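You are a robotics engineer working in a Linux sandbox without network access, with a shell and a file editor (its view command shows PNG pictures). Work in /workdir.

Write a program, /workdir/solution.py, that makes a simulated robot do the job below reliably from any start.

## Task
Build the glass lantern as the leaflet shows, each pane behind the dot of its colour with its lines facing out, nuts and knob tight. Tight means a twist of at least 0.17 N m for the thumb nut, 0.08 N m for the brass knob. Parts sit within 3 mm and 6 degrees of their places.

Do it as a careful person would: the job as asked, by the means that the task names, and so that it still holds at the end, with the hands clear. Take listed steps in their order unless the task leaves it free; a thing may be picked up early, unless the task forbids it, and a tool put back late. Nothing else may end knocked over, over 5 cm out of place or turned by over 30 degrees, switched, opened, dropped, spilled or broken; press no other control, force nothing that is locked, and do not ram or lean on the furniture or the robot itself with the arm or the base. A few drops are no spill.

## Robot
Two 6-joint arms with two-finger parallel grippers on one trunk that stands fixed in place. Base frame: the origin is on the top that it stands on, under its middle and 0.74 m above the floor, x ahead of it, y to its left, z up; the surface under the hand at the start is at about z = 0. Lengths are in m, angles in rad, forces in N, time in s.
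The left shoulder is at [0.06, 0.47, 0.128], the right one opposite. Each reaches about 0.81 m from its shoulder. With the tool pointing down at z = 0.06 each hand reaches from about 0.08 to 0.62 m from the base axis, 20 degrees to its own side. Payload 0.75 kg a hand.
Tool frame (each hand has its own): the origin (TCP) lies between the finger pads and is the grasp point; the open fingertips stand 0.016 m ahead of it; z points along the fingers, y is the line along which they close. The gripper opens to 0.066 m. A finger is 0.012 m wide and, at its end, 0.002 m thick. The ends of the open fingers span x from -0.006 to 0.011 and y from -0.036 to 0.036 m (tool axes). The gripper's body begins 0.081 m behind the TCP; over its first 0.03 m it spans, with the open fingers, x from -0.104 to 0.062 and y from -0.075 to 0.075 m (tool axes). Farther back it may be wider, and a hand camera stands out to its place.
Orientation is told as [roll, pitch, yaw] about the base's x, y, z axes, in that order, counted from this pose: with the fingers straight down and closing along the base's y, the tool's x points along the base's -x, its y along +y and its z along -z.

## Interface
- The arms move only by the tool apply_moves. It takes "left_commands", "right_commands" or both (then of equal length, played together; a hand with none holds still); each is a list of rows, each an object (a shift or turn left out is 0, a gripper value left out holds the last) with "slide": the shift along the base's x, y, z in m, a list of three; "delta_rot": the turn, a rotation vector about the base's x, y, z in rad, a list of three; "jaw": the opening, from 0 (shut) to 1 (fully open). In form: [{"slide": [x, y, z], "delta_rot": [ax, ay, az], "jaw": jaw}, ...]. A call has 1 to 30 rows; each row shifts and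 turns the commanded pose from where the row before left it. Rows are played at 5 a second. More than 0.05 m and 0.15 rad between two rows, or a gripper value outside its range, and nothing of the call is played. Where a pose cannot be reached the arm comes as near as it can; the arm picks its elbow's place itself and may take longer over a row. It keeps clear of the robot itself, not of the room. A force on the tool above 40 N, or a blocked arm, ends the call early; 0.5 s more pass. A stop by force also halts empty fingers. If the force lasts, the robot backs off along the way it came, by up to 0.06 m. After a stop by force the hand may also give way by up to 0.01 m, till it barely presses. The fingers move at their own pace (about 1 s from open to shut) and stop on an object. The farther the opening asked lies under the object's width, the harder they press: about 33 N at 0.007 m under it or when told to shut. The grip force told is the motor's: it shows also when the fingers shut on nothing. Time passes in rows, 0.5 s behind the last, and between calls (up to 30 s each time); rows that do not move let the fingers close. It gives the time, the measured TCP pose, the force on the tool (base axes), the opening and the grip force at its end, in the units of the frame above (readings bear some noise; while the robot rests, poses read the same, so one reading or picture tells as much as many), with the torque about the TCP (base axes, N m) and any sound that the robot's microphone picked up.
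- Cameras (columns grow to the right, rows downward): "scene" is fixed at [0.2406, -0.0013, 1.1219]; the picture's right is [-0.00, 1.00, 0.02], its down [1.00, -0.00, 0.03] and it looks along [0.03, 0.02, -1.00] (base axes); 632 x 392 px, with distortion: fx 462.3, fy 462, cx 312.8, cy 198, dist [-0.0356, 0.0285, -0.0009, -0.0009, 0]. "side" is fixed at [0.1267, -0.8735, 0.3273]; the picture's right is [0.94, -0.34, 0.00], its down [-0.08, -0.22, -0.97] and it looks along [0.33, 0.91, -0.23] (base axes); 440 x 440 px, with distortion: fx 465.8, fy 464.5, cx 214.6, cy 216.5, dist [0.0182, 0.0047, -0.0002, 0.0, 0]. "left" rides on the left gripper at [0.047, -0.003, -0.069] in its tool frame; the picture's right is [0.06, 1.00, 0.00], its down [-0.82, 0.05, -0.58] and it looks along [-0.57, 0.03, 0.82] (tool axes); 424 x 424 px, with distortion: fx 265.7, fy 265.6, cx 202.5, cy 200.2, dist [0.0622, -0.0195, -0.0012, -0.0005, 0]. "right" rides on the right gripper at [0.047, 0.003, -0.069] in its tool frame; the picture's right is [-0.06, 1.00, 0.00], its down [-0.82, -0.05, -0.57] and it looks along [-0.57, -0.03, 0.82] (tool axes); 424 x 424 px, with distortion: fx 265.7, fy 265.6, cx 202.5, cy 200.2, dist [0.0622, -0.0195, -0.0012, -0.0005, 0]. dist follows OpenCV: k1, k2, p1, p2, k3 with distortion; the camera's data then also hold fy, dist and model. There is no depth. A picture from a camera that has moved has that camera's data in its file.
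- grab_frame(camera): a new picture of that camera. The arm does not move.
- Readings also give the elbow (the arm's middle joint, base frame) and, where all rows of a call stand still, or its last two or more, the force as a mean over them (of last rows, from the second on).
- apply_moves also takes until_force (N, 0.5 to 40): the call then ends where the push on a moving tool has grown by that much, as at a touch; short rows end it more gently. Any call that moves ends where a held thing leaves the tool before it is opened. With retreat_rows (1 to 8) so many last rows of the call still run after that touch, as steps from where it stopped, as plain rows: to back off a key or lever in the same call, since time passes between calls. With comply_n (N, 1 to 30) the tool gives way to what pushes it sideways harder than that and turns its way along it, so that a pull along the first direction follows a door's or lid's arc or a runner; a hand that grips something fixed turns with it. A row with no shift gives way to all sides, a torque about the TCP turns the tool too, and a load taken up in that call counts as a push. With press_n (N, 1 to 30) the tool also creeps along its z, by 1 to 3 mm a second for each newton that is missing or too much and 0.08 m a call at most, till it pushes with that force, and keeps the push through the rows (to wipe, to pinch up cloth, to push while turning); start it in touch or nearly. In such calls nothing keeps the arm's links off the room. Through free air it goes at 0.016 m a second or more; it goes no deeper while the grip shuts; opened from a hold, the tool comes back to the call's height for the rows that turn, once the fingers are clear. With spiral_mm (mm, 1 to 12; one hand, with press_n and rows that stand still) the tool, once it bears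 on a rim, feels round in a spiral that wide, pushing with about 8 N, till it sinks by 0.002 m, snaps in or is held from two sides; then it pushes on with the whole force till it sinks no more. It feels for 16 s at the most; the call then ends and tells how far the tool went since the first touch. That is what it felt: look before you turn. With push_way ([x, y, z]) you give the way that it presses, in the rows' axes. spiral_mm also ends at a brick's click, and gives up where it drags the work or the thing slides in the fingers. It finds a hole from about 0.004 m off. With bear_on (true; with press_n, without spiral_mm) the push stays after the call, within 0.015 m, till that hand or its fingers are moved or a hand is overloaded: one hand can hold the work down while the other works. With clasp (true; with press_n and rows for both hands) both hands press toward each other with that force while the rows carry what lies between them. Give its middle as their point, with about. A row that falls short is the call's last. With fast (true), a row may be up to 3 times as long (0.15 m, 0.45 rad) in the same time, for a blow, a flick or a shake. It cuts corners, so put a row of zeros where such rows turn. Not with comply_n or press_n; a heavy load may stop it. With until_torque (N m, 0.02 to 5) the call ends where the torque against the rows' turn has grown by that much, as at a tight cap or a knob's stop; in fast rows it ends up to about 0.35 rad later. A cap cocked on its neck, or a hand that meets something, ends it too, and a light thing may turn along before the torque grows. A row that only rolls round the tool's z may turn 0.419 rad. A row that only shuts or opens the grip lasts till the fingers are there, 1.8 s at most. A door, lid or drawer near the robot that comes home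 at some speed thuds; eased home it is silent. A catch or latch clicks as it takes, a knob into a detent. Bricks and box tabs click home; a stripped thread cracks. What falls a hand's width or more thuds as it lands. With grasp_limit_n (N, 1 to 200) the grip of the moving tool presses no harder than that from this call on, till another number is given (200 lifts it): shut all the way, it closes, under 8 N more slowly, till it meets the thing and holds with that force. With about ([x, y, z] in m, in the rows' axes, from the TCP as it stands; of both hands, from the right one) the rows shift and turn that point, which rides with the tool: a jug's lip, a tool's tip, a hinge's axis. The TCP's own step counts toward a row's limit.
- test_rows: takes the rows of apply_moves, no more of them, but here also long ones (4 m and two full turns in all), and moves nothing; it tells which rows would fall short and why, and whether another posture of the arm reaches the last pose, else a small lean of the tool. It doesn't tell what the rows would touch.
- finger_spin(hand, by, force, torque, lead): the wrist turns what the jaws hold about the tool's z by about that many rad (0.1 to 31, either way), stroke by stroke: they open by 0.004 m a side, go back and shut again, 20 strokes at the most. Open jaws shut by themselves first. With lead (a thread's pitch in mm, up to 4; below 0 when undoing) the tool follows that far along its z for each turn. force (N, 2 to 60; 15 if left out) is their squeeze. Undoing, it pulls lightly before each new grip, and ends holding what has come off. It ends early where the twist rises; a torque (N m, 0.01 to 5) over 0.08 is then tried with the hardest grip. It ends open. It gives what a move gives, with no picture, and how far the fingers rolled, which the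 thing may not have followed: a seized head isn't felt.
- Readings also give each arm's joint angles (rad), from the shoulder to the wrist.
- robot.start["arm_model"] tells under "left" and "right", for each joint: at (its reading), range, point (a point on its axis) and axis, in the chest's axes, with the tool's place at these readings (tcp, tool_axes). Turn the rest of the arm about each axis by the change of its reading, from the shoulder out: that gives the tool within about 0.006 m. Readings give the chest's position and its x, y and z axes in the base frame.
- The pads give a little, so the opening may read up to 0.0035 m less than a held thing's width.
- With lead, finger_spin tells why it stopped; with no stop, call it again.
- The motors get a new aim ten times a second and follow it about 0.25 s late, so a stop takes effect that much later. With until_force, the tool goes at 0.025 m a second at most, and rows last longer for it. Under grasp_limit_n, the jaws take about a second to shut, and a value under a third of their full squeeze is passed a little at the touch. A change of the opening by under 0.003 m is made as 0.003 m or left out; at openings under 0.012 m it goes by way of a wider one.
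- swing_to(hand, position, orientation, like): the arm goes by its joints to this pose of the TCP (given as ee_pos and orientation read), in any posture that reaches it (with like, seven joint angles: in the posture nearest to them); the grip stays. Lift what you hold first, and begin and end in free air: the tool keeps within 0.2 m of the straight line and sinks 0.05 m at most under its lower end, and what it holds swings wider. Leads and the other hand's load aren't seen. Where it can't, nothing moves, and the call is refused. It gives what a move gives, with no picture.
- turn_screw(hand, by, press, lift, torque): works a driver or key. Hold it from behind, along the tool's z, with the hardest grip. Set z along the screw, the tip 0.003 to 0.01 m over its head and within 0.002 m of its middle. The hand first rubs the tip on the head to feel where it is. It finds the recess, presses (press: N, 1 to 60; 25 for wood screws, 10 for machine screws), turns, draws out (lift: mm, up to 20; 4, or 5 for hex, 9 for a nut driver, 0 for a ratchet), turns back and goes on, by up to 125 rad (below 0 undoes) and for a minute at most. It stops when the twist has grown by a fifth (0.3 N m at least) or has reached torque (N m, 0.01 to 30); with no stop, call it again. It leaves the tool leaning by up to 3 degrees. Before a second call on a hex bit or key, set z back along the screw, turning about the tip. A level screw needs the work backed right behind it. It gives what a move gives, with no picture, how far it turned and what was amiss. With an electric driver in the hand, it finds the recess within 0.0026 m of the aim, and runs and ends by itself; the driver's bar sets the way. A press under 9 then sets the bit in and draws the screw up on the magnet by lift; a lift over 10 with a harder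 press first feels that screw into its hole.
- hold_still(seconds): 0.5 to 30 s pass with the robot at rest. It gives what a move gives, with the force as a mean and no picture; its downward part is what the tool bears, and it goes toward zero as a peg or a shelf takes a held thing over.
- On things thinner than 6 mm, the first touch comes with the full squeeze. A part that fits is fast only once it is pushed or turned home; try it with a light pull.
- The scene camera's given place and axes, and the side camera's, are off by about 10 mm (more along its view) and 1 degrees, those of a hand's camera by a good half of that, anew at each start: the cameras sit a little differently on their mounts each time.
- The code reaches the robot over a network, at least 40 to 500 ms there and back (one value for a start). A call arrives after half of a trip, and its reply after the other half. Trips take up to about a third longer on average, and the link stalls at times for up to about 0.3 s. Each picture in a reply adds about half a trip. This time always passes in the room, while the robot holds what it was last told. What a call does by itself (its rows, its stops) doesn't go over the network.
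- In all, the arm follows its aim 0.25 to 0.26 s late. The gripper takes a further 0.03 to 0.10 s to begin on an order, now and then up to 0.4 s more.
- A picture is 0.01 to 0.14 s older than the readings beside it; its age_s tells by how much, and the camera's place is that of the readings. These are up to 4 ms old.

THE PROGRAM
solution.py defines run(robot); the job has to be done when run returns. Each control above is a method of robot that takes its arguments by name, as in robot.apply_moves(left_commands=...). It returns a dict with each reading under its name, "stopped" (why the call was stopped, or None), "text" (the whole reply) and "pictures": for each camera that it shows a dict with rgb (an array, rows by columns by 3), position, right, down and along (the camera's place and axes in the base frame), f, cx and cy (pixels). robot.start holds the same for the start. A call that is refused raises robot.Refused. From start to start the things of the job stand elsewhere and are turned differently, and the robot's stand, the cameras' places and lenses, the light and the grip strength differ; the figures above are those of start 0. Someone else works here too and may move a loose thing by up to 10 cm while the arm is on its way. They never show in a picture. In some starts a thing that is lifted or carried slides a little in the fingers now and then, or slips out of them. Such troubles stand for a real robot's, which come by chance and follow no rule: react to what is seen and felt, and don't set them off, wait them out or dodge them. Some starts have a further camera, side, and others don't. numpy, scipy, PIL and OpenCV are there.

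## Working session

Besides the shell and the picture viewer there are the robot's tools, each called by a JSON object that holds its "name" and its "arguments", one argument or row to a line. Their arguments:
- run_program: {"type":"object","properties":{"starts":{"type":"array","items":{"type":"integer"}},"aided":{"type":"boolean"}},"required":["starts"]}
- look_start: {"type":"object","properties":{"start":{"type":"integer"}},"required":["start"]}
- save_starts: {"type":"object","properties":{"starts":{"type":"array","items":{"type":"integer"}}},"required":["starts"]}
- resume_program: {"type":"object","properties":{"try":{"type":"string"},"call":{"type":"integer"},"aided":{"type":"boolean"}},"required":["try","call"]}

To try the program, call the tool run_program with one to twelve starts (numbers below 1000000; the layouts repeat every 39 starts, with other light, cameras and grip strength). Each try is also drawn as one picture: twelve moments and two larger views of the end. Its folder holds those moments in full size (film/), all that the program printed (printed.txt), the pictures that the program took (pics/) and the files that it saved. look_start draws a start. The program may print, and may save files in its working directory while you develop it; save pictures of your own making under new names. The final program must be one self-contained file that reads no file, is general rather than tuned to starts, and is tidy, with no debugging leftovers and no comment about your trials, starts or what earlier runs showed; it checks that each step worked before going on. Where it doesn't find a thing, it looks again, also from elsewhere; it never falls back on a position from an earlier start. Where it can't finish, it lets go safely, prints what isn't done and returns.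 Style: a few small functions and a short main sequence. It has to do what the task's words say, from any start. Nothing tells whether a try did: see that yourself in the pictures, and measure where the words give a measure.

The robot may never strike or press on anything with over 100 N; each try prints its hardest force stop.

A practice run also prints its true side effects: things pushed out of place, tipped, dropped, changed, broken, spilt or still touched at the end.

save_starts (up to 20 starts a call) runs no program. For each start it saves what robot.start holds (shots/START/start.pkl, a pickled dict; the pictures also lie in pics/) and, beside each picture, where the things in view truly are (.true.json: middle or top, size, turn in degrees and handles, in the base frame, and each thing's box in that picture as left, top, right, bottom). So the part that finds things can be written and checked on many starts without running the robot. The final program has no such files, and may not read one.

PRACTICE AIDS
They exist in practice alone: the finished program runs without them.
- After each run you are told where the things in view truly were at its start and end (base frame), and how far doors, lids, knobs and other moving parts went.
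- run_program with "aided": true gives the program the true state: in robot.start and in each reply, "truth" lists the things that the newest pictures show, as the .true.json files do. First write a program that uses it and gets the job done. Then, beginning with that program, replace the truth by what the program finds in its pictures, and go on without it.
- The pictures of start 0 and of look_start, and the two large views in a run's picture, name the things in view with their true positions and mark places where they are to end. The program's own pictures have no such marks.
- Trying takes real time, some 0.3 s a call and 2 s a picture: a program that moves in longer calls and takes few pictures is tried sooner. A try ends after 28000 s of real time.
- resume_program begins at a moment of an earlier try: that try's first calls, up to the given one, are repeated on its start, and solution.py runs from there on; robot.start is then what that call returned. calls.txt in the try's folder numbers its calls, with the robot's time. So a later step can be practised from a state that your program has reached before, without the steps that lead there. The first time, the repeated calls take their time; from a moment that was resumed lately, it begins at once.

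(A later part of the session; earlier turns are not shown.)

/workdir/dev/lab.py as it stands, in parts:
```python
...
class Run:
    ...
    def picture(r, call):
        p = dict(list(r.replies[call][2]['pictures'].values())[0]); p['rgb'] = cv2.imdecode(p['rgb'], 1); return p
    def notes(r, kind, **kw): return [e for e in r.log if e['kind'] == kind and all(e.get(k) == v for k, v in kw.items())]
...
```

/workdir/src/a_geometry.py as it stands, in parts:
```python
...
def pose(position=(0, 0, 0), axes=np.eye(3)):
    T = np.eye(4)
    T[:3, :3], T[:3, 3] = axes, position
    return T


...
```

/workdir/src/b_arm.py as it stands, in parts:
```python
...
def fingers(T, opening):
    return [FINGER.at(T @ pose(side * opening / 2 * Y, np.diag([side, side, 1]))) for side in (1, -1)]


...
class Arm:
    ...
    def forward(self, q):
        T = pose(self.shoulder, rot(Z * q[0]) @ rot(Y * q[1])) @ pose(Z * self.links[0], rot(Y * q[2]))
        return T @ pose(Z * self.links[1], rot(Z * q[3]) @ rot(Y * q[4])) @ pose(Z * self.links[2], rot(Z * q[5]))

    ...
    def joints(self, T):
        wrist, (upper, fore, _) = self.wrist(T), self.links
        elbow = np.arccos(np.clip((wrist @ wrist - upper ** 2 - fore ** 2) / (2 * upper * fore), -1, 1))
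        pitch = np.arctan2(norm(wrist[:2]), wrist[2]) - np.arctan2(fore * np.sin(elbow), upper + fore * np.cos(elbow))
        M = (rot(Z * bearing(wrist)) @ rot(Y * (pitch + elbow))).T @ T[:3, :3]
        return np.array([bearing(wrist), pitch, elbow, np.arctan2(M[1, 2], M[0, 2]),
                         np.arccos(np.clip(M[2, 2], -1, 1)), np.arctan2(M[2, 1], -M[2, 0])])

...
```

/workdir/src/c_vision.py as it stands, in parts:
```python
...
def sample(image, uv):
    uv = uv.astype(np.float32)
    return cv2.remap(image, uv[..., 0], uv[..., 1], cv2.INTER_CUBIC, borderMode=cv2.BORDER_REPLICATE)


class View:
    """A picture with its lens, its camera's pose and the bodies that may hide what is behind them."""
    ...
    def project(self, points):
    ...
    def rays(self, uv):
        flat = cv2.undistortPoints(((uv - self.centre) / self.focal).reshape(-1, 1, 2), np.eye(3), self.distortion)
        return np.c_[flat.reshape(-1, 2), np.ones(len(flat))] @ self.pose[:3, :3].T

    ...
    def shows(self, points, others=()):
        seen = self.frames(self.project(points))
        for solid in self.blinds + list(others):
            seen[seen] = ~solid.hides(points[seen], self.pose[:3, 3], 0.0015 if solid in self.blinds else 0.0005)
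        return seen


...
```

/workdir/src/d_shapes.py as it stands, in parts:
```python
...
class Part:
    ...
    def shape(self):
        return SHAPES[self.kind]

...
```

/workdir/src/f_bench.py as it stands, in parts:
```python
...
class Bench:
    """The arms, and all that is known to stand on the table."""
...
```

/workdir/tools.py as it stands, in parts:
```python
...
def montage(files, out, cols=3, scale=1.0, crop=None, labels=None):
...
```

{"name": "run_program", "arguments": {
  "starts": [1,2,4,10,16,25,27,34],
  "aided": true
}}

```text
start 1: the program ran to its end; ended at 219 s after 94 calls; force stops 0; side effects: none; picture: runs/021_start1/film.png
truly, at the start (base frame, m): slate lantern base middle [0.268, -0.009, 0.072], turned 118.0 degrees; grooved post middle [0.305, 0.353, 0.067], turned -2.0 degrees; grooved post middle [0.302, 0.288, 0.067], turned -2.0 degrees; grooved post middle [0.3, 0.223, 0.067], turned -2.0 degrees; grooved post middle [0.365, 0.35, 0.067], turned -2.0 degrees; grooved post middle [0.362, 0.285, 0.067], turned -2.0 degrees; grooved post middle [0.36, 0.22, 0.067], turned -2.0 degrees; red pane middle [0.29, -0.295, 0.062], turned -180.0 degrees; orange pane middle [0.29, -0.175, 0.062], turned -180.0 degrees; yellow pane middle [0.29, -0.375, 0.062], turned -180.0 degrees; green pane middle [0.29, -0.215, 0.062], turned -180.0 degrees; blue pane middle [0.29, -0.335, 0.062], turned -180.0 degrees; purple pane middle [0.29, -0.255, 0.062], turned -180.0 degrees; glass candle cup middle [0.457, 0.141, 0.016], turned -165.0 degrees; votive candle middle [0.398, -0.402, 0.025], turned -175.0 degrees; top ring middle [0.523, 0.384, 0.02], turned -105.0 degrees
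truly, at the end (base frame, m): slate lantern base middle [0.268, -0.009, 0.072], turned 118.0 degrees; grooved post middle [0.305, 0.353, 0.067], turned -2.0 degrees; grooved post middle [0.302, 0.288, 0.067], turned -2.0 degrees; grooved post middle [0.3, 0.223, 0.067], turned -2.0 degrees; grooved post middle [0.365, 0.35, 0.067], turned -2.0 degrees; grooved post middle [0.362, 0.285, 0.067], turned -2.0 degrees; grooved post middle [0.36, 0.22, 0.067], turned -2.0 degrees; red pane middle [0.29, -0.295, 0.062], turned -180.0 degrees; orange pane middle [0.29, -0.175, 0.062], turned -180.0 degrees; yellow pane middle [0.29, -0.375, 0.062], turned -180.0 degrees; green pane middle [0.29, -0.215, 0.062], turned -180.0 degrees; blue pane middle [0.29, -0.335, 0.062], turned -180.0 degrees; purple pane middle [0.29, -0.255, 0.062], turned -180.0 degrees; glass candle cup middle [0.457, 0.141, 0.016], turned -165.0 degrees; votive candle middle [0.398, -0.402, 0.025], turned -175.0 degrees; top ring middle [0.523, 0.384, 0.02], turned -105.0 degrees
left 0.99/7.9 0.94/2.7 0.99/11.4 1.00/0.9 1.00/1.2 1.00/0.6 0.95/1.5 0.97/0.8
right 0.95/14.5 0.85/2.6 0.93/14.0 0.95/1.9 0.96/1.0 0.94/1.0 0.91/1.6 0.92/0.4
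[-0.17 -0.86  0.    0.    0.   -0.29]

start 2: the program ran to its end; ended at 209 s after 94 calls; force stops 0; side effects: none; picture: runs/021_start2/film.png
truly, at the start (base frame, m): slate lantern base middle [0.374, 0.027, 0.072], turned 104.0 degrees; grooved post middle [0.268, 0.34, 0.067], turned 9.0 degrees; grooved post middle [0.277, 0.276, 0.067], turned 9.0 degrees; grooved post middle [0.287, 0.212, 0.067], turned 9.0 degrees; grooved post middle [0.327, 0.35, 0.067], turned 9.0 degrees; grooved post middle [0.337, 0.285, 0.067], turned 9.0 degrees; grooved post middle [0.346, 0.221, 0.067], turned 9.0 degrees; red pane middle [0.302, -0.329, 0.062], turned 163.0 degrees; orange pane middle [0.338, -0.214, 0.062], turned 163.0 degrees; yellow pane middle [0.279, -0.405, 0.062], turned 163.0 degrees; green pane middle [0.326, -0.253, 0.062], turned 163.0 degrees; blue pane middle [0.291, -0.367, 0.062], turned 163.0 degrees; purple pane middle [0.314, -0.291, 0.062], turned 163.0 degrees; glass candle cup middle [0.172, -0.188, 0.016], turned 38.0 degrees; votive candle middle [0.452, -0.258, 0.025], turned -65.0 degrees; top ring middle [0.528, 0.345, 0.02], turned -108.0 degrees
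truly, at the end (base frame, m): slate lantern base middle [0.374, 0.027, 0.072], turned 104.0 degrees; grooved post middle [0.268, 0.34, 0.067], turned 9.0 degrees; grooved post middle [0.277, 0.276, 0.067], turned 9.0 degrees; grooved post middle [0.287, 0.212, 0.067], turned 9.0 degrees; grooved post middle [0.327, 0.35, 0.067], turned 9.0 degrees; grooved post middle [0.337, 0.285, 0.067], turned 9.0 degrees; grooved post middle [0.346, 0.221, 0.067], turned 9.0 degrees; red pane middle [0.302, -0.329, 0.062], turned 163.0 degrees; orange pane middle [0.338, -0.214, 0.062], turned 163.0 degrees; yellow pane middle [0.279, -0.405, 0.062], turned 163.0 degrees; green pane middle [0.326, -0.253, 0.062], turned 163.0 degrees; blue pane middle [0.291, -0.367, 0.062], turned 163.0 degrees; purple pane middle [0.314, -0.291, 0.062], turned 163.0 degrees; glass candle cup middle [0.172, -0.188, 0.016], turned 38.0 degrees; votive candle middle [0.452, -0.258, 0.025], turned -65.0 degrees; top ring middle [0.528, 0.345, 0.02], turned -108.0 degrees
left 1.00/7.1 0.91/0.5 1.00/3.7 0.99/0.7 1.00/0.2 1.00/0.4 0.90/0.4 0.98/1.1
right 0.99/20.0 0.85/0.8 0.99/2.2 1.00/0.3 1.00/1.3 1.00/0.3 0.98/0.6 0.93/0.5
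[-0.94  4.47  0.    0.    0.    0.16]

start 4: the program ran to its end; ended at 190 s after 94 calls; force stops 0; side effects: none; picture: runs/021_start4/film.png
truly, at the start (base frame, m): slate lantern base middle [0.395, 0.058, 0.072], turned -108.0 degrees; grooved post middle [0.212, 0.365, 0.067], turned 5.0 degrees; grooved post middle [0.218, 0.3, 0.067], turned 5.0 degrees; grooved post middle [0.223, 0.235, 0.067], turned 5.0 degrees; grooved post middle [0.271, 0.37, 0.067], turned 5.0 degrees; grooved post middle [0.277, 0.305, 0.067], turned 5.0 degrees; grooved post middle [0.283, 0.24, 0.067], turned 5.0 degrees; red pane middle [0.178, -0.236, 0.062], turned 160.0 degrees; orange pane middle [0.219, -0.123, 0.062], turned 160.0 degrees; yellow pane middle [0.151, -0.311, 0.062], turned 160.0 degrees; green pane middle [0.206, -0.161, 0.062], turned 160.0 degrees; blue pane middle [0.164, -0.274, 0.062], turned 160.0 degrees; purple pane middle [0.192, -0.199, 0.062], turned 160.0 degrees; glass candle cup middle [0.165, 0.074, 0.016], turned 27.0 degrees; votive candle middle [0.449, -0.302, 0.025], turned 121.0 degrees; top ring middle [0.531, 0.431, 0.02], turned -86.0 degrees
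truly, at the end (base frame, m): slate lantern base middle [0.395, 0.058, 0.072], turned -108.0 degrees; grooved post middle [0.212, 0.365, 0.067], turned 5.0 degrees; grooved post middle [0.218, 0.3, 0.067], turned 5.0 degrees; grooved post middle [0.223, 0.235, 0.067], turned 5.0 degrees; grooved post middle [0.271, 0.37, 0.067], turned 5.0 degrees; grooved post middle [0.277, 0.305, 0.067], turned 5.0 degrees; grooved post middle [0.283, 0.24, 0.067], turned 5.0 degrees; red pane middle [0.178, -0.236, 0.062], turned 160.0 degrees; orange pane middle [0.219, -0.123, 0.062], turned 160.0 degrees; yellow pane middle [0.151, -0.311, 0.062], turned 160.0 degrees; green pane middle [0.206, -0.161, 0.062], turned 160.0 degrees; blue pane middle [0.164, -0.274, 0.062], turned 160.0 degrees; purple pane middle [0.192, -0.199, 0.062], turned 160.0 degrees; glass candle cup middle [0.165, 0.074, 0.016], turned 27.0 degrees; votive candle middle [0.449, -0.302, 0.025], turned 121.0 degrees; top ring middle [0.531, 0.431, 0.02], turned -86.0 degrees
left 0.98/15.0 0.97/3.2 0.98/2.7 1.00/0.6 1.00/0.1 0.98/0.9 0.97/0.8 0.98/0.2
right 0.97/16.8 0.90/5.5 0.93/5.6 0.98/0.4 0.96/0.9 0.89/0.9 0.94/0.6 0.97/1.2
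[-1.6  1.8  0.   0.   0.  -0.4]

start 10: the program ran to its end; ended at 216 s after 94 calls; force stops 0; side effects: none; picture: runs/021_start10/film.png
truly, at the start (base frame, m): slate lantern base middle [0.231, 0.03, 0.072], turned 78.0 degrees; grooved post middle [0.27, 0.365, 0.067], turned -9.0 degrees; grooved post middle [0.26, 0.3, 0.067], turned -9.0 degrees; grooved post middle [0.25, 0.236, 0.067], turned -9.0 degrees; grooved post middle [0.329, 0.355, 0.067], turned -9.0 degrees; grooved post middle [0.319, 0.291, 0.067], turned -9.0 degrees; grooved post middle [0.309, 0.227, 0.067], turned -9.0 degrees; red pane middle [0.232, -0.26, 0.062], turned 180.0 degrees; orange pane middle [0.232, -0.14, 0.062], turned 180.0 degrees; yellow pane middle [0.232, -0.34, 0.062], turned 180.0 degrees; green pane middle [0.232, -0.18, 0.062], turned 180.0 degrees; blue pane middle [0.232, -0.3, 0.062], turned 180.0 degrees; purple pane middle [0.232, -0.22, 0.062], turned 180.0 degrees; glass candle cup middle [0.341, -0.148, 0.016], turned -37.0 degrees; votive candle middle [0.124, -0.182, 0.025], turned -177.0 degrees; top ring middle [0.541, 0.369, 0.02], turned -105.0 degrees
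truly, at the end (base frame, m): slate lantern base middle [0.231, 0.03, 0.072], turned 78.0 degrees; grooved post middle [0.27, 0.365, 0.067], turned -9.0 degrees; grooved post middle [0.26, 0.3, 0.067], turned -9.0 degrees; grooved post middle [0.25, 0.236, 0.067], turned -9.0 degrees; grooved post middle [0.329, 0.355, 0.067], turned -9.0 degrees; grooved post middle [0.319, 0.291, 0.067], turned -9.0 degrees; grooved post middle [0.309, 0.227, 0.067], turned -9.0 degrees; red pane middle [0.232, -0.26, 0.062], turned 180.0 degrees; orange pane middle [0.232, -0.14, 0.062], turned 180.0 degrees; yellow pane middle [0.232, -0.34, 0.062], turned 180.0 degrees; green pane middle [0.232, -0.18, 0.062], turned 180.0 degrees; blue pane middle [0.232, -0.3, 0.062], turned 180.0 degrees; purple pane middle [0.232, -0.22, 0.062], turned 180.0 degrees; glass candle cup middle [0.341, -0.148, 0.016], turned -37.0 degrees; votive candle middle [0.124, -0.182, 0.025], turned -177.0 degrees; top ring middle [0.541, 0.369, 0.02], turned -105.0 degrees
left 0.48/17.3 0.57/27.3 1.00/26.1 1.00/3.9 1.00/4.4 1.00/1.9 0.92/1.6 0.98/0.4
right 0.97/6.1 0.82/1.6 1.00/6.1 0.97/0.4 1.00/0.9 1.00/0.3 1.00/0.2 0.96/0.7
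[ 2.01 -1.03  0.    0.    0.    0.02]

start 16: the program ran to its end; ended at 196 s after 94 calls; force stops 0; side effects: none; picture: runs/021_start16/film.png
truly, at the start (base frame, m): slate lantern base middle [0.339, 0.039, 0.072], turned 175.0 degrees; grooved post middle [0.277, 0.351, 0.067], turned -12.0 degrees; grooved post middle [0.263, 0.287, 0.067], turned -12.0 degrees; grooved post middle [0.25, 0.224, 0.067], turned -12.0 degrees; grooved post middle [0.335, 0.339, 0.067], turned -12.0 degrees; grooved post middle [0.322, 0.275, 0.067], turned -12.0 degrees; grooved post middle [0.309, 0.211, 0.067], turned -12.0 degrees; red pane middle [0.302, -0.265, 0.062], turned 174.0 degrees; orange pane middle [0.314, -0.146, 0.062], turned 174.0 degrees; yellow pane middle [0.294, -0.345, 0.062], turned 174.0 degrees; green pane middle [0.31, -0.186, 0.062], turned 174.0 degrees; blue pane middle [0.298, -0.305, 0.062], turned 174.0 degrees; purple pane middle [0.306, -0.225, 0.062], turned 174.0 degrees; glass candle cup middle [0.122, -0.076, 0.016], turned -94.0 degrees; votive candle middle [0.297, -0.447, 0.025], turned 178.0 degrees; top ring middle [0.567, 0.31, 0.02], turned -60.0 degrees
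truly, at the end (base frame, m): slate lantern base middle [0.339, 0.039, 0.072], turned 175.0 degrees; grooved post middle [0.277, 0.351, 0.067], turned -12.0 degrees; grooved post middle [0.263, 0.287, 0.067], turned -12.0 degrees; grooved post middle [0.25, 0.224, 0.067], turned -12.0 degrees; grooved post middle [0.335, 0.339, 0.067], turned -12.0 degrees; grooved post middle [0.322, 0.275, 0.067], turned -12.0 degrees; grooved post middle [0.309, 0.211, 0.067], turned -12.0 degrees; red pane middle [0.302, -0.265, 0.062], turned 174.0 degrees; orange pane middle [0.314, -0.146, 0.062], turned 174.0 degrees; yellow pane middle [0.294, -0.345, 0.062], turned 174.0 degrees; green pane middle [0.31, -0.186, 0.062], turned 174.0 degrees; blue pane middle [0.298, -0.305, 0.062], turned 174.0 degrees; purple pane middle [0.306, -0.225, 0.062], turned 174.0 degrees; glass candle cup middle [0.122, -0.076, 0.016], turned -94.0 degrees; votive candle middle [0.297, -0.447, 0.025], turned 178.0 degrees; top ring middle [0.567, 0.31, 0.02], turned -60.0 degrees
left 1.00/6.3 0.94/0.8 1.00/6.5 1.00/1.0 1.00/0.5 1.00/0.5 0.93/1.0 0.97/0.8
right 0.99/20.0 0.84/2.9 1.00/10.9 1.00/1.3 1.00/0.2 1.00/1.4 0.98/1.6 0.95/0.6
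[ 2.31 -1.37  0.    0.    0.   -0.73]

start 25: the program ran to its end; ended at 216 s after 94 calls; force stops 0; side effects: none; picture: runs/021_start25/film.png
truly, at the start (base frame, m): slate lantern base middle [0.39, 0.049, 0.072], turned 93.0 degrees; grooved post middle [0.248, 0.349, 0.067], turned -21.0 degrees; grooved post middle [0.225, 0.288, 0.067], turned -21.0 degrees; grooved post middle [0.201, 0.228, 0.067], turned -21.0 degrees; grooved post middle [0.304, 0.327, 0.067], turned -21.0 degrees; grooved post middle [0.281, 0.267, 0.067], turned -21.0 degrees; grooved post middle [0.257, 0.206, 0.067], turned -21.0 degrees; red pane middle [0.319, -0.305, 0.062], turned 159.0 degrees; orange pane middle [0.362, -0.193, 0.062], turned 159.0 degrees; yellow pane middle [0.29, -0.38, 0.062], turned 159.0 degrees; green pane middle [0.347, -0.231, 0.062], turned 159.0 degrees; blue pane middle [0.304, -0.343, 0.062], turned 159.0 degrees; purple pane middle [0.333, -0.268, 0.062], turned 159.0 degrees; glass candle cup middle [0.104, -0.271, 0.016], turned -53.0 degrees; votive candle middle [0.241, 0.0, 0.025], turned 1.0 degrees; top ring middle [0.512, 0.399, 0.02], turned -104.0 degrees
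truly, at the end (base frame, m): slate lantern base middle [0.39, 0.049, 0.072], turned 93.0 degrees; grooved post middle [0.248, 0.349, 0.067], turned -21.0 degrees; grooved post middle [0.225, 0.288, 0.067], turned -21.0 degrees; grooved post middle [0.201, 0.228, 0.067], turned -21.0 degrees; grooved post middle [0.304, 0.327, 0.067], turned -21.0 degrees; grooved post middle [0.281, 0.267, 0.067], turned -21.0 degrees; grooved post middle [0.257, 0.206, 0.067], turned -21.0 degrees; red pane middle [0.319, -0.305, 0.062], turned 159.0 degrees; orange pane middle [0.362, -0.193, 0.062], turned 159.0 degrees; yellow pane middle [0.29, -0.38, 0.062], turned 159.0 degrees; green pane middle [0.347, -0.231, 0.062], turned 159.0 degrees; blue pane middle [0.304, -0.343, 0.062], turned 159.0 degrees; purple pane middle [0.333, -0.268, 0.062], turned 159.0 degrees; glass candle cup middle [0.104, -0.271, 0.016], turned -53.0 degrees; votive candle middle [0.241, 0.0, 0.025], turned 1.0 degrees; top ring middle [0.512, 0.399, 0.02], turned -104.0 degrees
left 0.99/24.0 0.89/4.2 0.99/9.0 1.00/1.0 0.99/0.5 1.00/0.4 0.94/0.5 0.99/0.8
right 0.97/10.1 0.88/1.4 1.00/3.1 0.96/0.7 0.99/0.3 1.00/0.3 0.98/0.9 0.93/0.3
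[0.4  4.84 0.   0.   0.   0.65]

start 27: the program ran to its end; ended at 227 s after 94 calls; force stops 0; side effects: none; picture: runs/021_start27/film.png
truly, at the start (base frame, m): slate lantern base middle [0.281, 0.059, 0.072], turned -51.0 degrees; grooved post middle [0.245, 0.397, 0.067], turned -4.0 degrees; grooved post middle [0.24, 0.333, 0.067], turned -4.0 degrees; grooved post middle [0.235, 0.268, 0.067], turned -4.0 degrees; grooved post middle [0.305, 0.393, 0.067], turned -4.0 degrees; grooved post middle [0.3, 0.328, 0.067], turned -4.0 degrees; grooved post middle [0.295, 0.263, 0.067], turned -4.0 degrees; red pane middle [0.19, -0.241, 0.062], turned -179.0 degrees; orange pane middle [0.188, -0.121, 0.062], turned -179.0 degrees; yellow pane middle [0.192, -0.321, 0.062], turned -179.0 degrees; green pane middle [0.189, -0.161, 0.062], turned -179.0 degrees; blue pane middle [0.191, -0.281, 0.062], turned -179.0 degrees; purple pane middle [0.189, -0.201, 0.062], turned -179.0 degrees; glass candle cup middle [0.519, -0.245, 0.016], turned 67.0 degrees; votive candle middle [0.327, -0.184, 0.025], turned 123.0 degrees; top ring middle [0.46, 0.448, 0.02], turned -86.0 degrees
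truly, at the end (base frame, m): slate lantern base middle [0.281, 0.059, 0.072], turned -51.0 degrees; grooved post middle [0.245, 0.397, 0.067], turned -4.0 degrees; grooved post middle [0.24, 0.333, 0.067], turned -4.0 degrees; grooved post middle [0.235, 0.268, 0.067], turned -4.0 degrees; grooved post middle [0.305, 0.393, 0.067], turned -4.0 degrees; grooved post middle [0.3, 0.328, 0.067], turned -4.0 degrees; grooved post middle [0.295, 0.263, 0.067], turned -4.0 degrees; red pane middle [0.19, -0.241, 0.062], turned -179.0 degrees; orange pane middle [0.188, -0.121, 0.062], turned -179.0 degrees; yellow pane middle [0.192, -0.321, 0.062], turned -179.0 degrees; green pane middle [0.189, -0.161, 0.062], turned -179.0 degrees; blue pane middle [0.191, -0.281, 0.062], turned -179.0 degrees; purple pane middle [0.189, -0.201, 0.062], turned -179.0 degrees; glass candle cup middle [0.519, -0.245, 0.016], turned 67.0 degrees; votive candle middle [0.327, -0.184, 0.025], turned 123.0 degrees; top ring middle [0.46, 0.448, 0.02], turned -86.0 degrees
left 1.00/27.0 0.96/2.3 0.98/6.3 1.00/0.7 0.99/0.9 0.96/0.9 0.97/0.5 0.99/0.6
right 0.96/8.0 0.89/2.7 0.97/10.2 0.98/0.7 0.98/0.7 0.97/0.4 0.98/0.4 0.96/0.5
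[ 6.42 -4.13  0.    0.    0.   -1.36]

start 34: the program ran to its end; ended at 188 s after 94 calls; force stops 0; side effects: none; picture: runs/021_start34/film.png
truly, at the start (base frame, m): slate lantern base middle [0.359, 0.026, 0.072], turned -80.0 degrees; grooved post middle [0.299, 0.404, 0.067], turned -6.0 degrees; grooved post middle [0.292, 0.339, 0.067], turned -6.0 degrees; grooved post middle [0.286, 0.275, 0.067], turned -6.0 degrees; grooved post middle [0.359, 0.398, 0.067], turned -6.0 degrees; grooved post middle [0.352, 0.333, 0.067], turned -6.0 degrees; grooved post middle [0.345, 0.269, 0.067], turned -6.0 degrees; red pane middle [0.187, -0.249, 0.062], turned -178.0 degrees; orange pane middle [0.182, -0.129, 0.062], turned -178.0 degrees; yellow pane middle [0.191, -0.329, 0.062], turned -178.0 degrees; green pane middle [0.184, -0.169, 0.062], turned -178.0 degrees; blue pane middle [0.189, -0.289, 0.062], turned -178.0 degrees; purple pane middle [0.186, -0.209, 0.062], turned -178.0 degrees; glass candle cup middle [0.194, -0.008, 0.016], turned 39.0 degrees; votive candle middle [0.388, -0.324, 0.025], turned 91.0 degrees; top ring middle [0.517, 0.432, 0.02], turned -95.0 degrees
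truly, at the end (base frame, m): slate lantern base middle [0.359, 0.026, 0.072], turned -80.0 degrees; grooved post middle [0.299, 0.404, 0.067], turned -6.0 degrees; grooved post middle [0.292, 0.339, 0.067], turned -6.0 degrees; grooved post middle [0.286, 0.275, 0.067], turned -6.0 degrees; grooved post middle [0.359, 0.398, 0.067], turned -6.0 degrees; grooved post middle [0.352, 0.333, 0.067], turned -6.0 degrees; grooved post middle [0.345, 0.269, 0.067], turned -6.0 degrees; red pane middle [0.187, -0.249, 0.062], turned -178.0 degrees; orange pane middle [0.182, -0.129, 0.062], turned -178.0 degrees; yellow pane middle [0.191, -0.329, 0.062], turned -178.0 degrees; green pane middle [0.184, -0.169, 0.062], turned -178.0 degrees; blue pane middle [0.189, -0.289, 0.062], turned -178.0 degrees; purple pane middle [0.186, -0.209, 0.062], turned -178.0 degrees; glass candle cup middle [0.194, -0.008, 0.016], turned 39.0 degrees; votive candle middle [0.388, -0.324, 0.025], turned 91.0 degrees; top ring middle [0.517, 0.432, 0.02], turned -95.0 degrees
left 0.99/16.8 0.98/1.6 0.97/3.7 1.00/0.4 0.99/0.4 0.97/0.3 0.96/0.9 1.00/0.2
right 0.98/16.7 0.90/1.5 0.96/6.4 0.97/0.6 0.98/1.0 0.97/1.1 0.96/1.3 0.97/0.4
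[ 7.9  -3.8   0.    0.    0.   -0.93]
```

```bash
cd /workdir && cat >> dev/lab.py <<'EOF'
def survey_views(r):
    cal=r.notes('cal')[0]
    class R: start=r.start
    b=Bench(R)
    for a,(o,m,br) in zip(b.arms,cal['cal']): a.offsets,a.mount,a.bracket=o,m,br
    b.base=Part('base',cal['base']); b.parts.append(b.base)
    V={}
    for e in r.notes('view'):
        v=View(r.picture(e['call'])); a=b.arms[e['side']=='right']; v.told=v.pose; v.arm=a; v.raw=e['pose']
        tcp=a.forward(a.joints(v.told@inv(a.bracket))+a.offsets); v.pose=tcp@a.mount; v.blinds=fingers(tcp,e['opening']); v.call=e['call']
        V.setdefault(e['tag'],[]).append(v)
    return b,V
EOF
cat > tmp/a.py <<'EOF'
from dev.lab import *
ims=[]
xs,ys=np.arange(-.05,.8,.002),np.arange(-.66,.66,.002)
P=np.stack(list(np.meshgrid(xs,ys,indexing='ij'))+[np.zeros((len(xs),len(ys)))],-1)
for n in (1,4,16,25,27,34):
    r=Run('021_start%d'%n); b,V=survey_views(r); W=[];C=[]
    for v in V['survey']:
        seen=v.shows(P.reshape(-1,3)).reshape(P.shape[:2]); d=P-v.pose[:3,3]; w=seen*(-d[...,2]/norm(d,axis=2)**2)**6
        W.append(w);C.append(sample(v.image,v.project(P)))
    W=np.array(W);C=np.array(C); im=(C*W[...,None]).sum(0)/(W.sum(0)[...,None]+1e-9)
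    ims.append(im.clip(0,255).astype(np.uint8)[...,::-1])
montage(ims,'tmp/m1.png',2,labels=[1,4,16,25,27,34])
EOF
time ./py tmp/a.py
```

```text
real	0m17.259s
user	0m28.603s
sys	0m2.054s
```

View /workdir/tmp/m1.png

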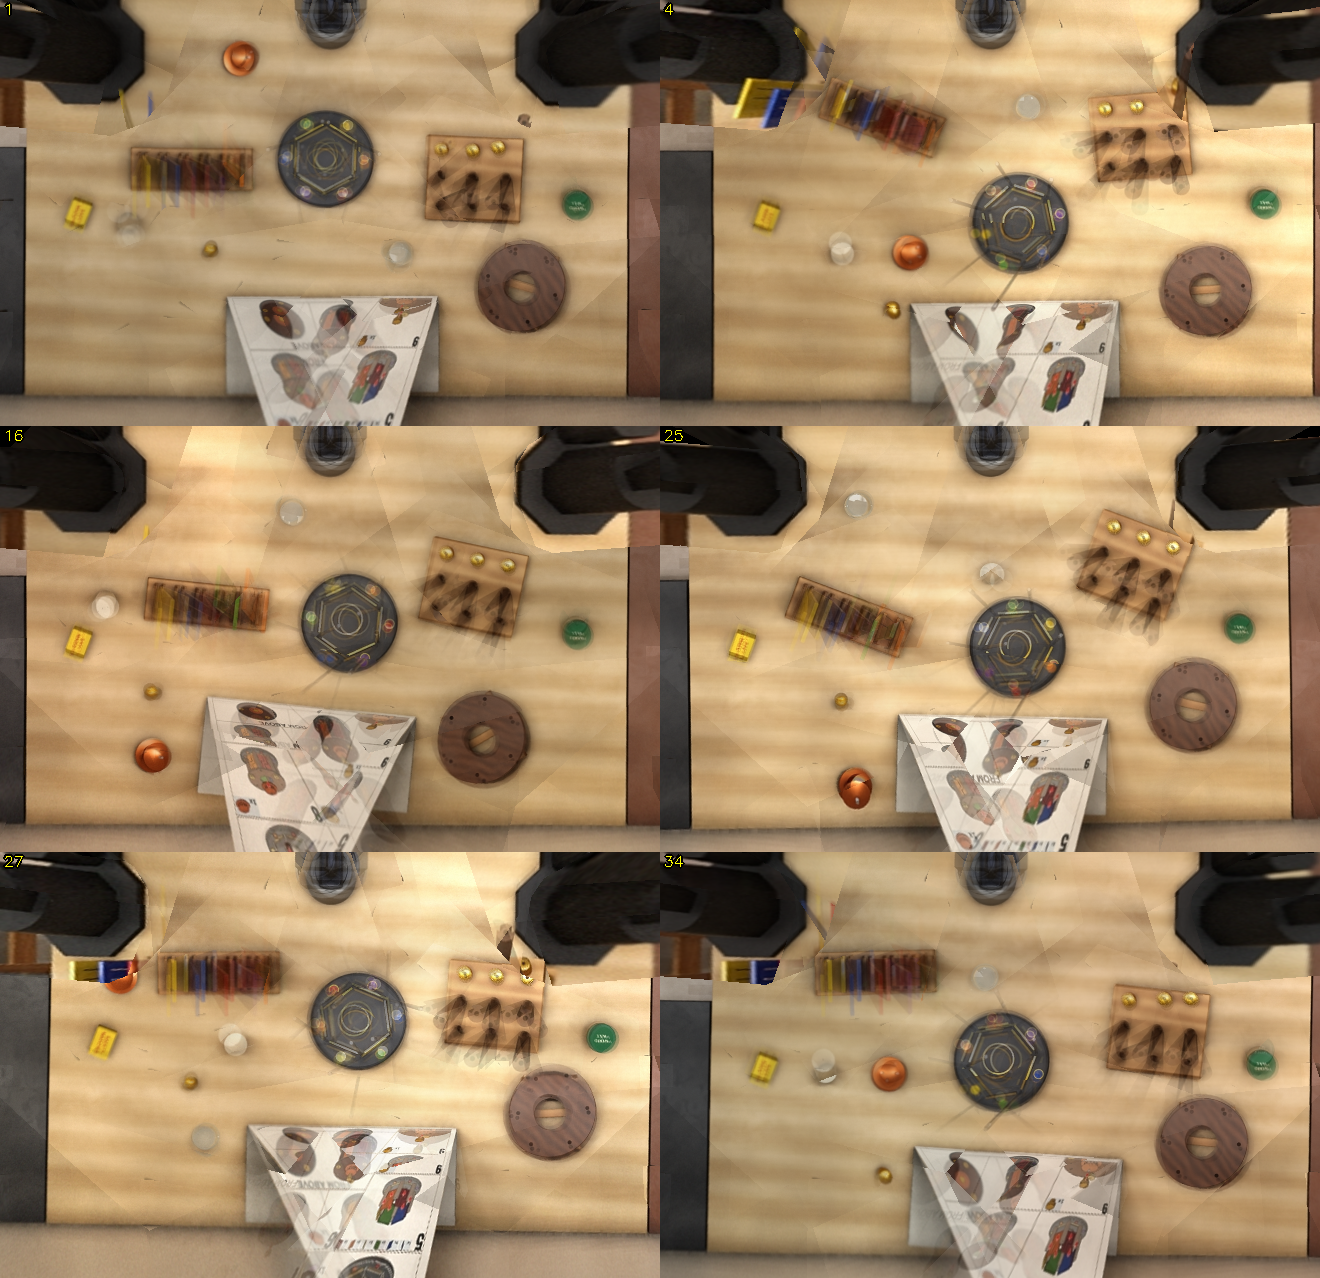

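```bash
cd /workdir && cat > tmp/a.py <<'EOF'
from dev.lab import *
import time
CELL=.002
xs,ys=np.arange(-.03,.79,CELL),np.arange(-.64,.64,CELL)
P0=np.stack(list(np.meshgrid(xs,ys,indexing='ij'))+[np.zeros((len(xs),len(ys)))],-1)
def grain_of(img):
    smooth = np.log(cv2.GaussianBlur(img.clip(0), (0, 0), 0.6) + 40)
    gx, gy = (cv2.Sobel(smooth, cv2.CV_32F, *order) for order in ((1, 0), (0, 1)))
    xx, yy, xy = (gx * gx).sum(2), (gy * gy).sum(2), (gx * gy).sum(2)
    return np.dstack([xx - yy, 2 * xy]) / (xx + yy + 0.1)[..., None]
def free(v):
    m=np.ones(v.image.shape[:2],np.float32)
    uv=np.stack(np.meshgrid(np.arange(2,424,4),np.arange(2,424,4)),-1).reshape(-1,2).astype(float)
    ok=v.shows(v.pose[:3,3]+v.rays(uv)).reshape(106,106).astype(np.float32)
    return cv2.resize(cv2.erode(ok,np.ones((3,3)),borderValue=0),(424,424))
def layer(views,h):
    G=0;W=1e-3;C=0
    for v in views:
        P=P0+h*Z; uv=v.project(P).astype(np.float32); d=P-v.pose[:3,3]
        w=cv2.remap(v.free,uv[...,0],uv[...,1],cv2.INTER_LINEAR)*(-d[...,2]/norm(d,axis=2)**2*.3)**2*(-d[...,2]/norm(d,axis=2))**2
        im=cv2.remap(v.image,uv[...,0],uv[...,1],cv2.INTER_LINEAR)
        G=G+grain_of(im)*w[...,None];W=W+w;C=C+im*w[...,None]
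    return G/(W[...,None]+.03),C/W[...,None],W
n=int(sys.argv[1]);r=Run('021_start%d'%n); b,V=survey_views(r)
for v in V['survey']: v.free=free(v)
ims=[];H=(.0075,.024,.04,.112)
for h in H:
    t=time.time();G,C,W=layer(V['survey'],h);print(time.time()-t)
    ims.append(np.dstack([(norm(G,axis=2)*300).clip(0,255)]*3).astype(np.uint8))
montage(ims,'tmp/m1.png',2,labels=H,scale=1.3)
EOF
time ./py tmp/a.py 25
```

```text
1.356522798538208
1.2322776317596436
1.3232147693634033
1.327143907546997
real	0m6.320s
user	0m6.182s
sys	0m0.576s
```

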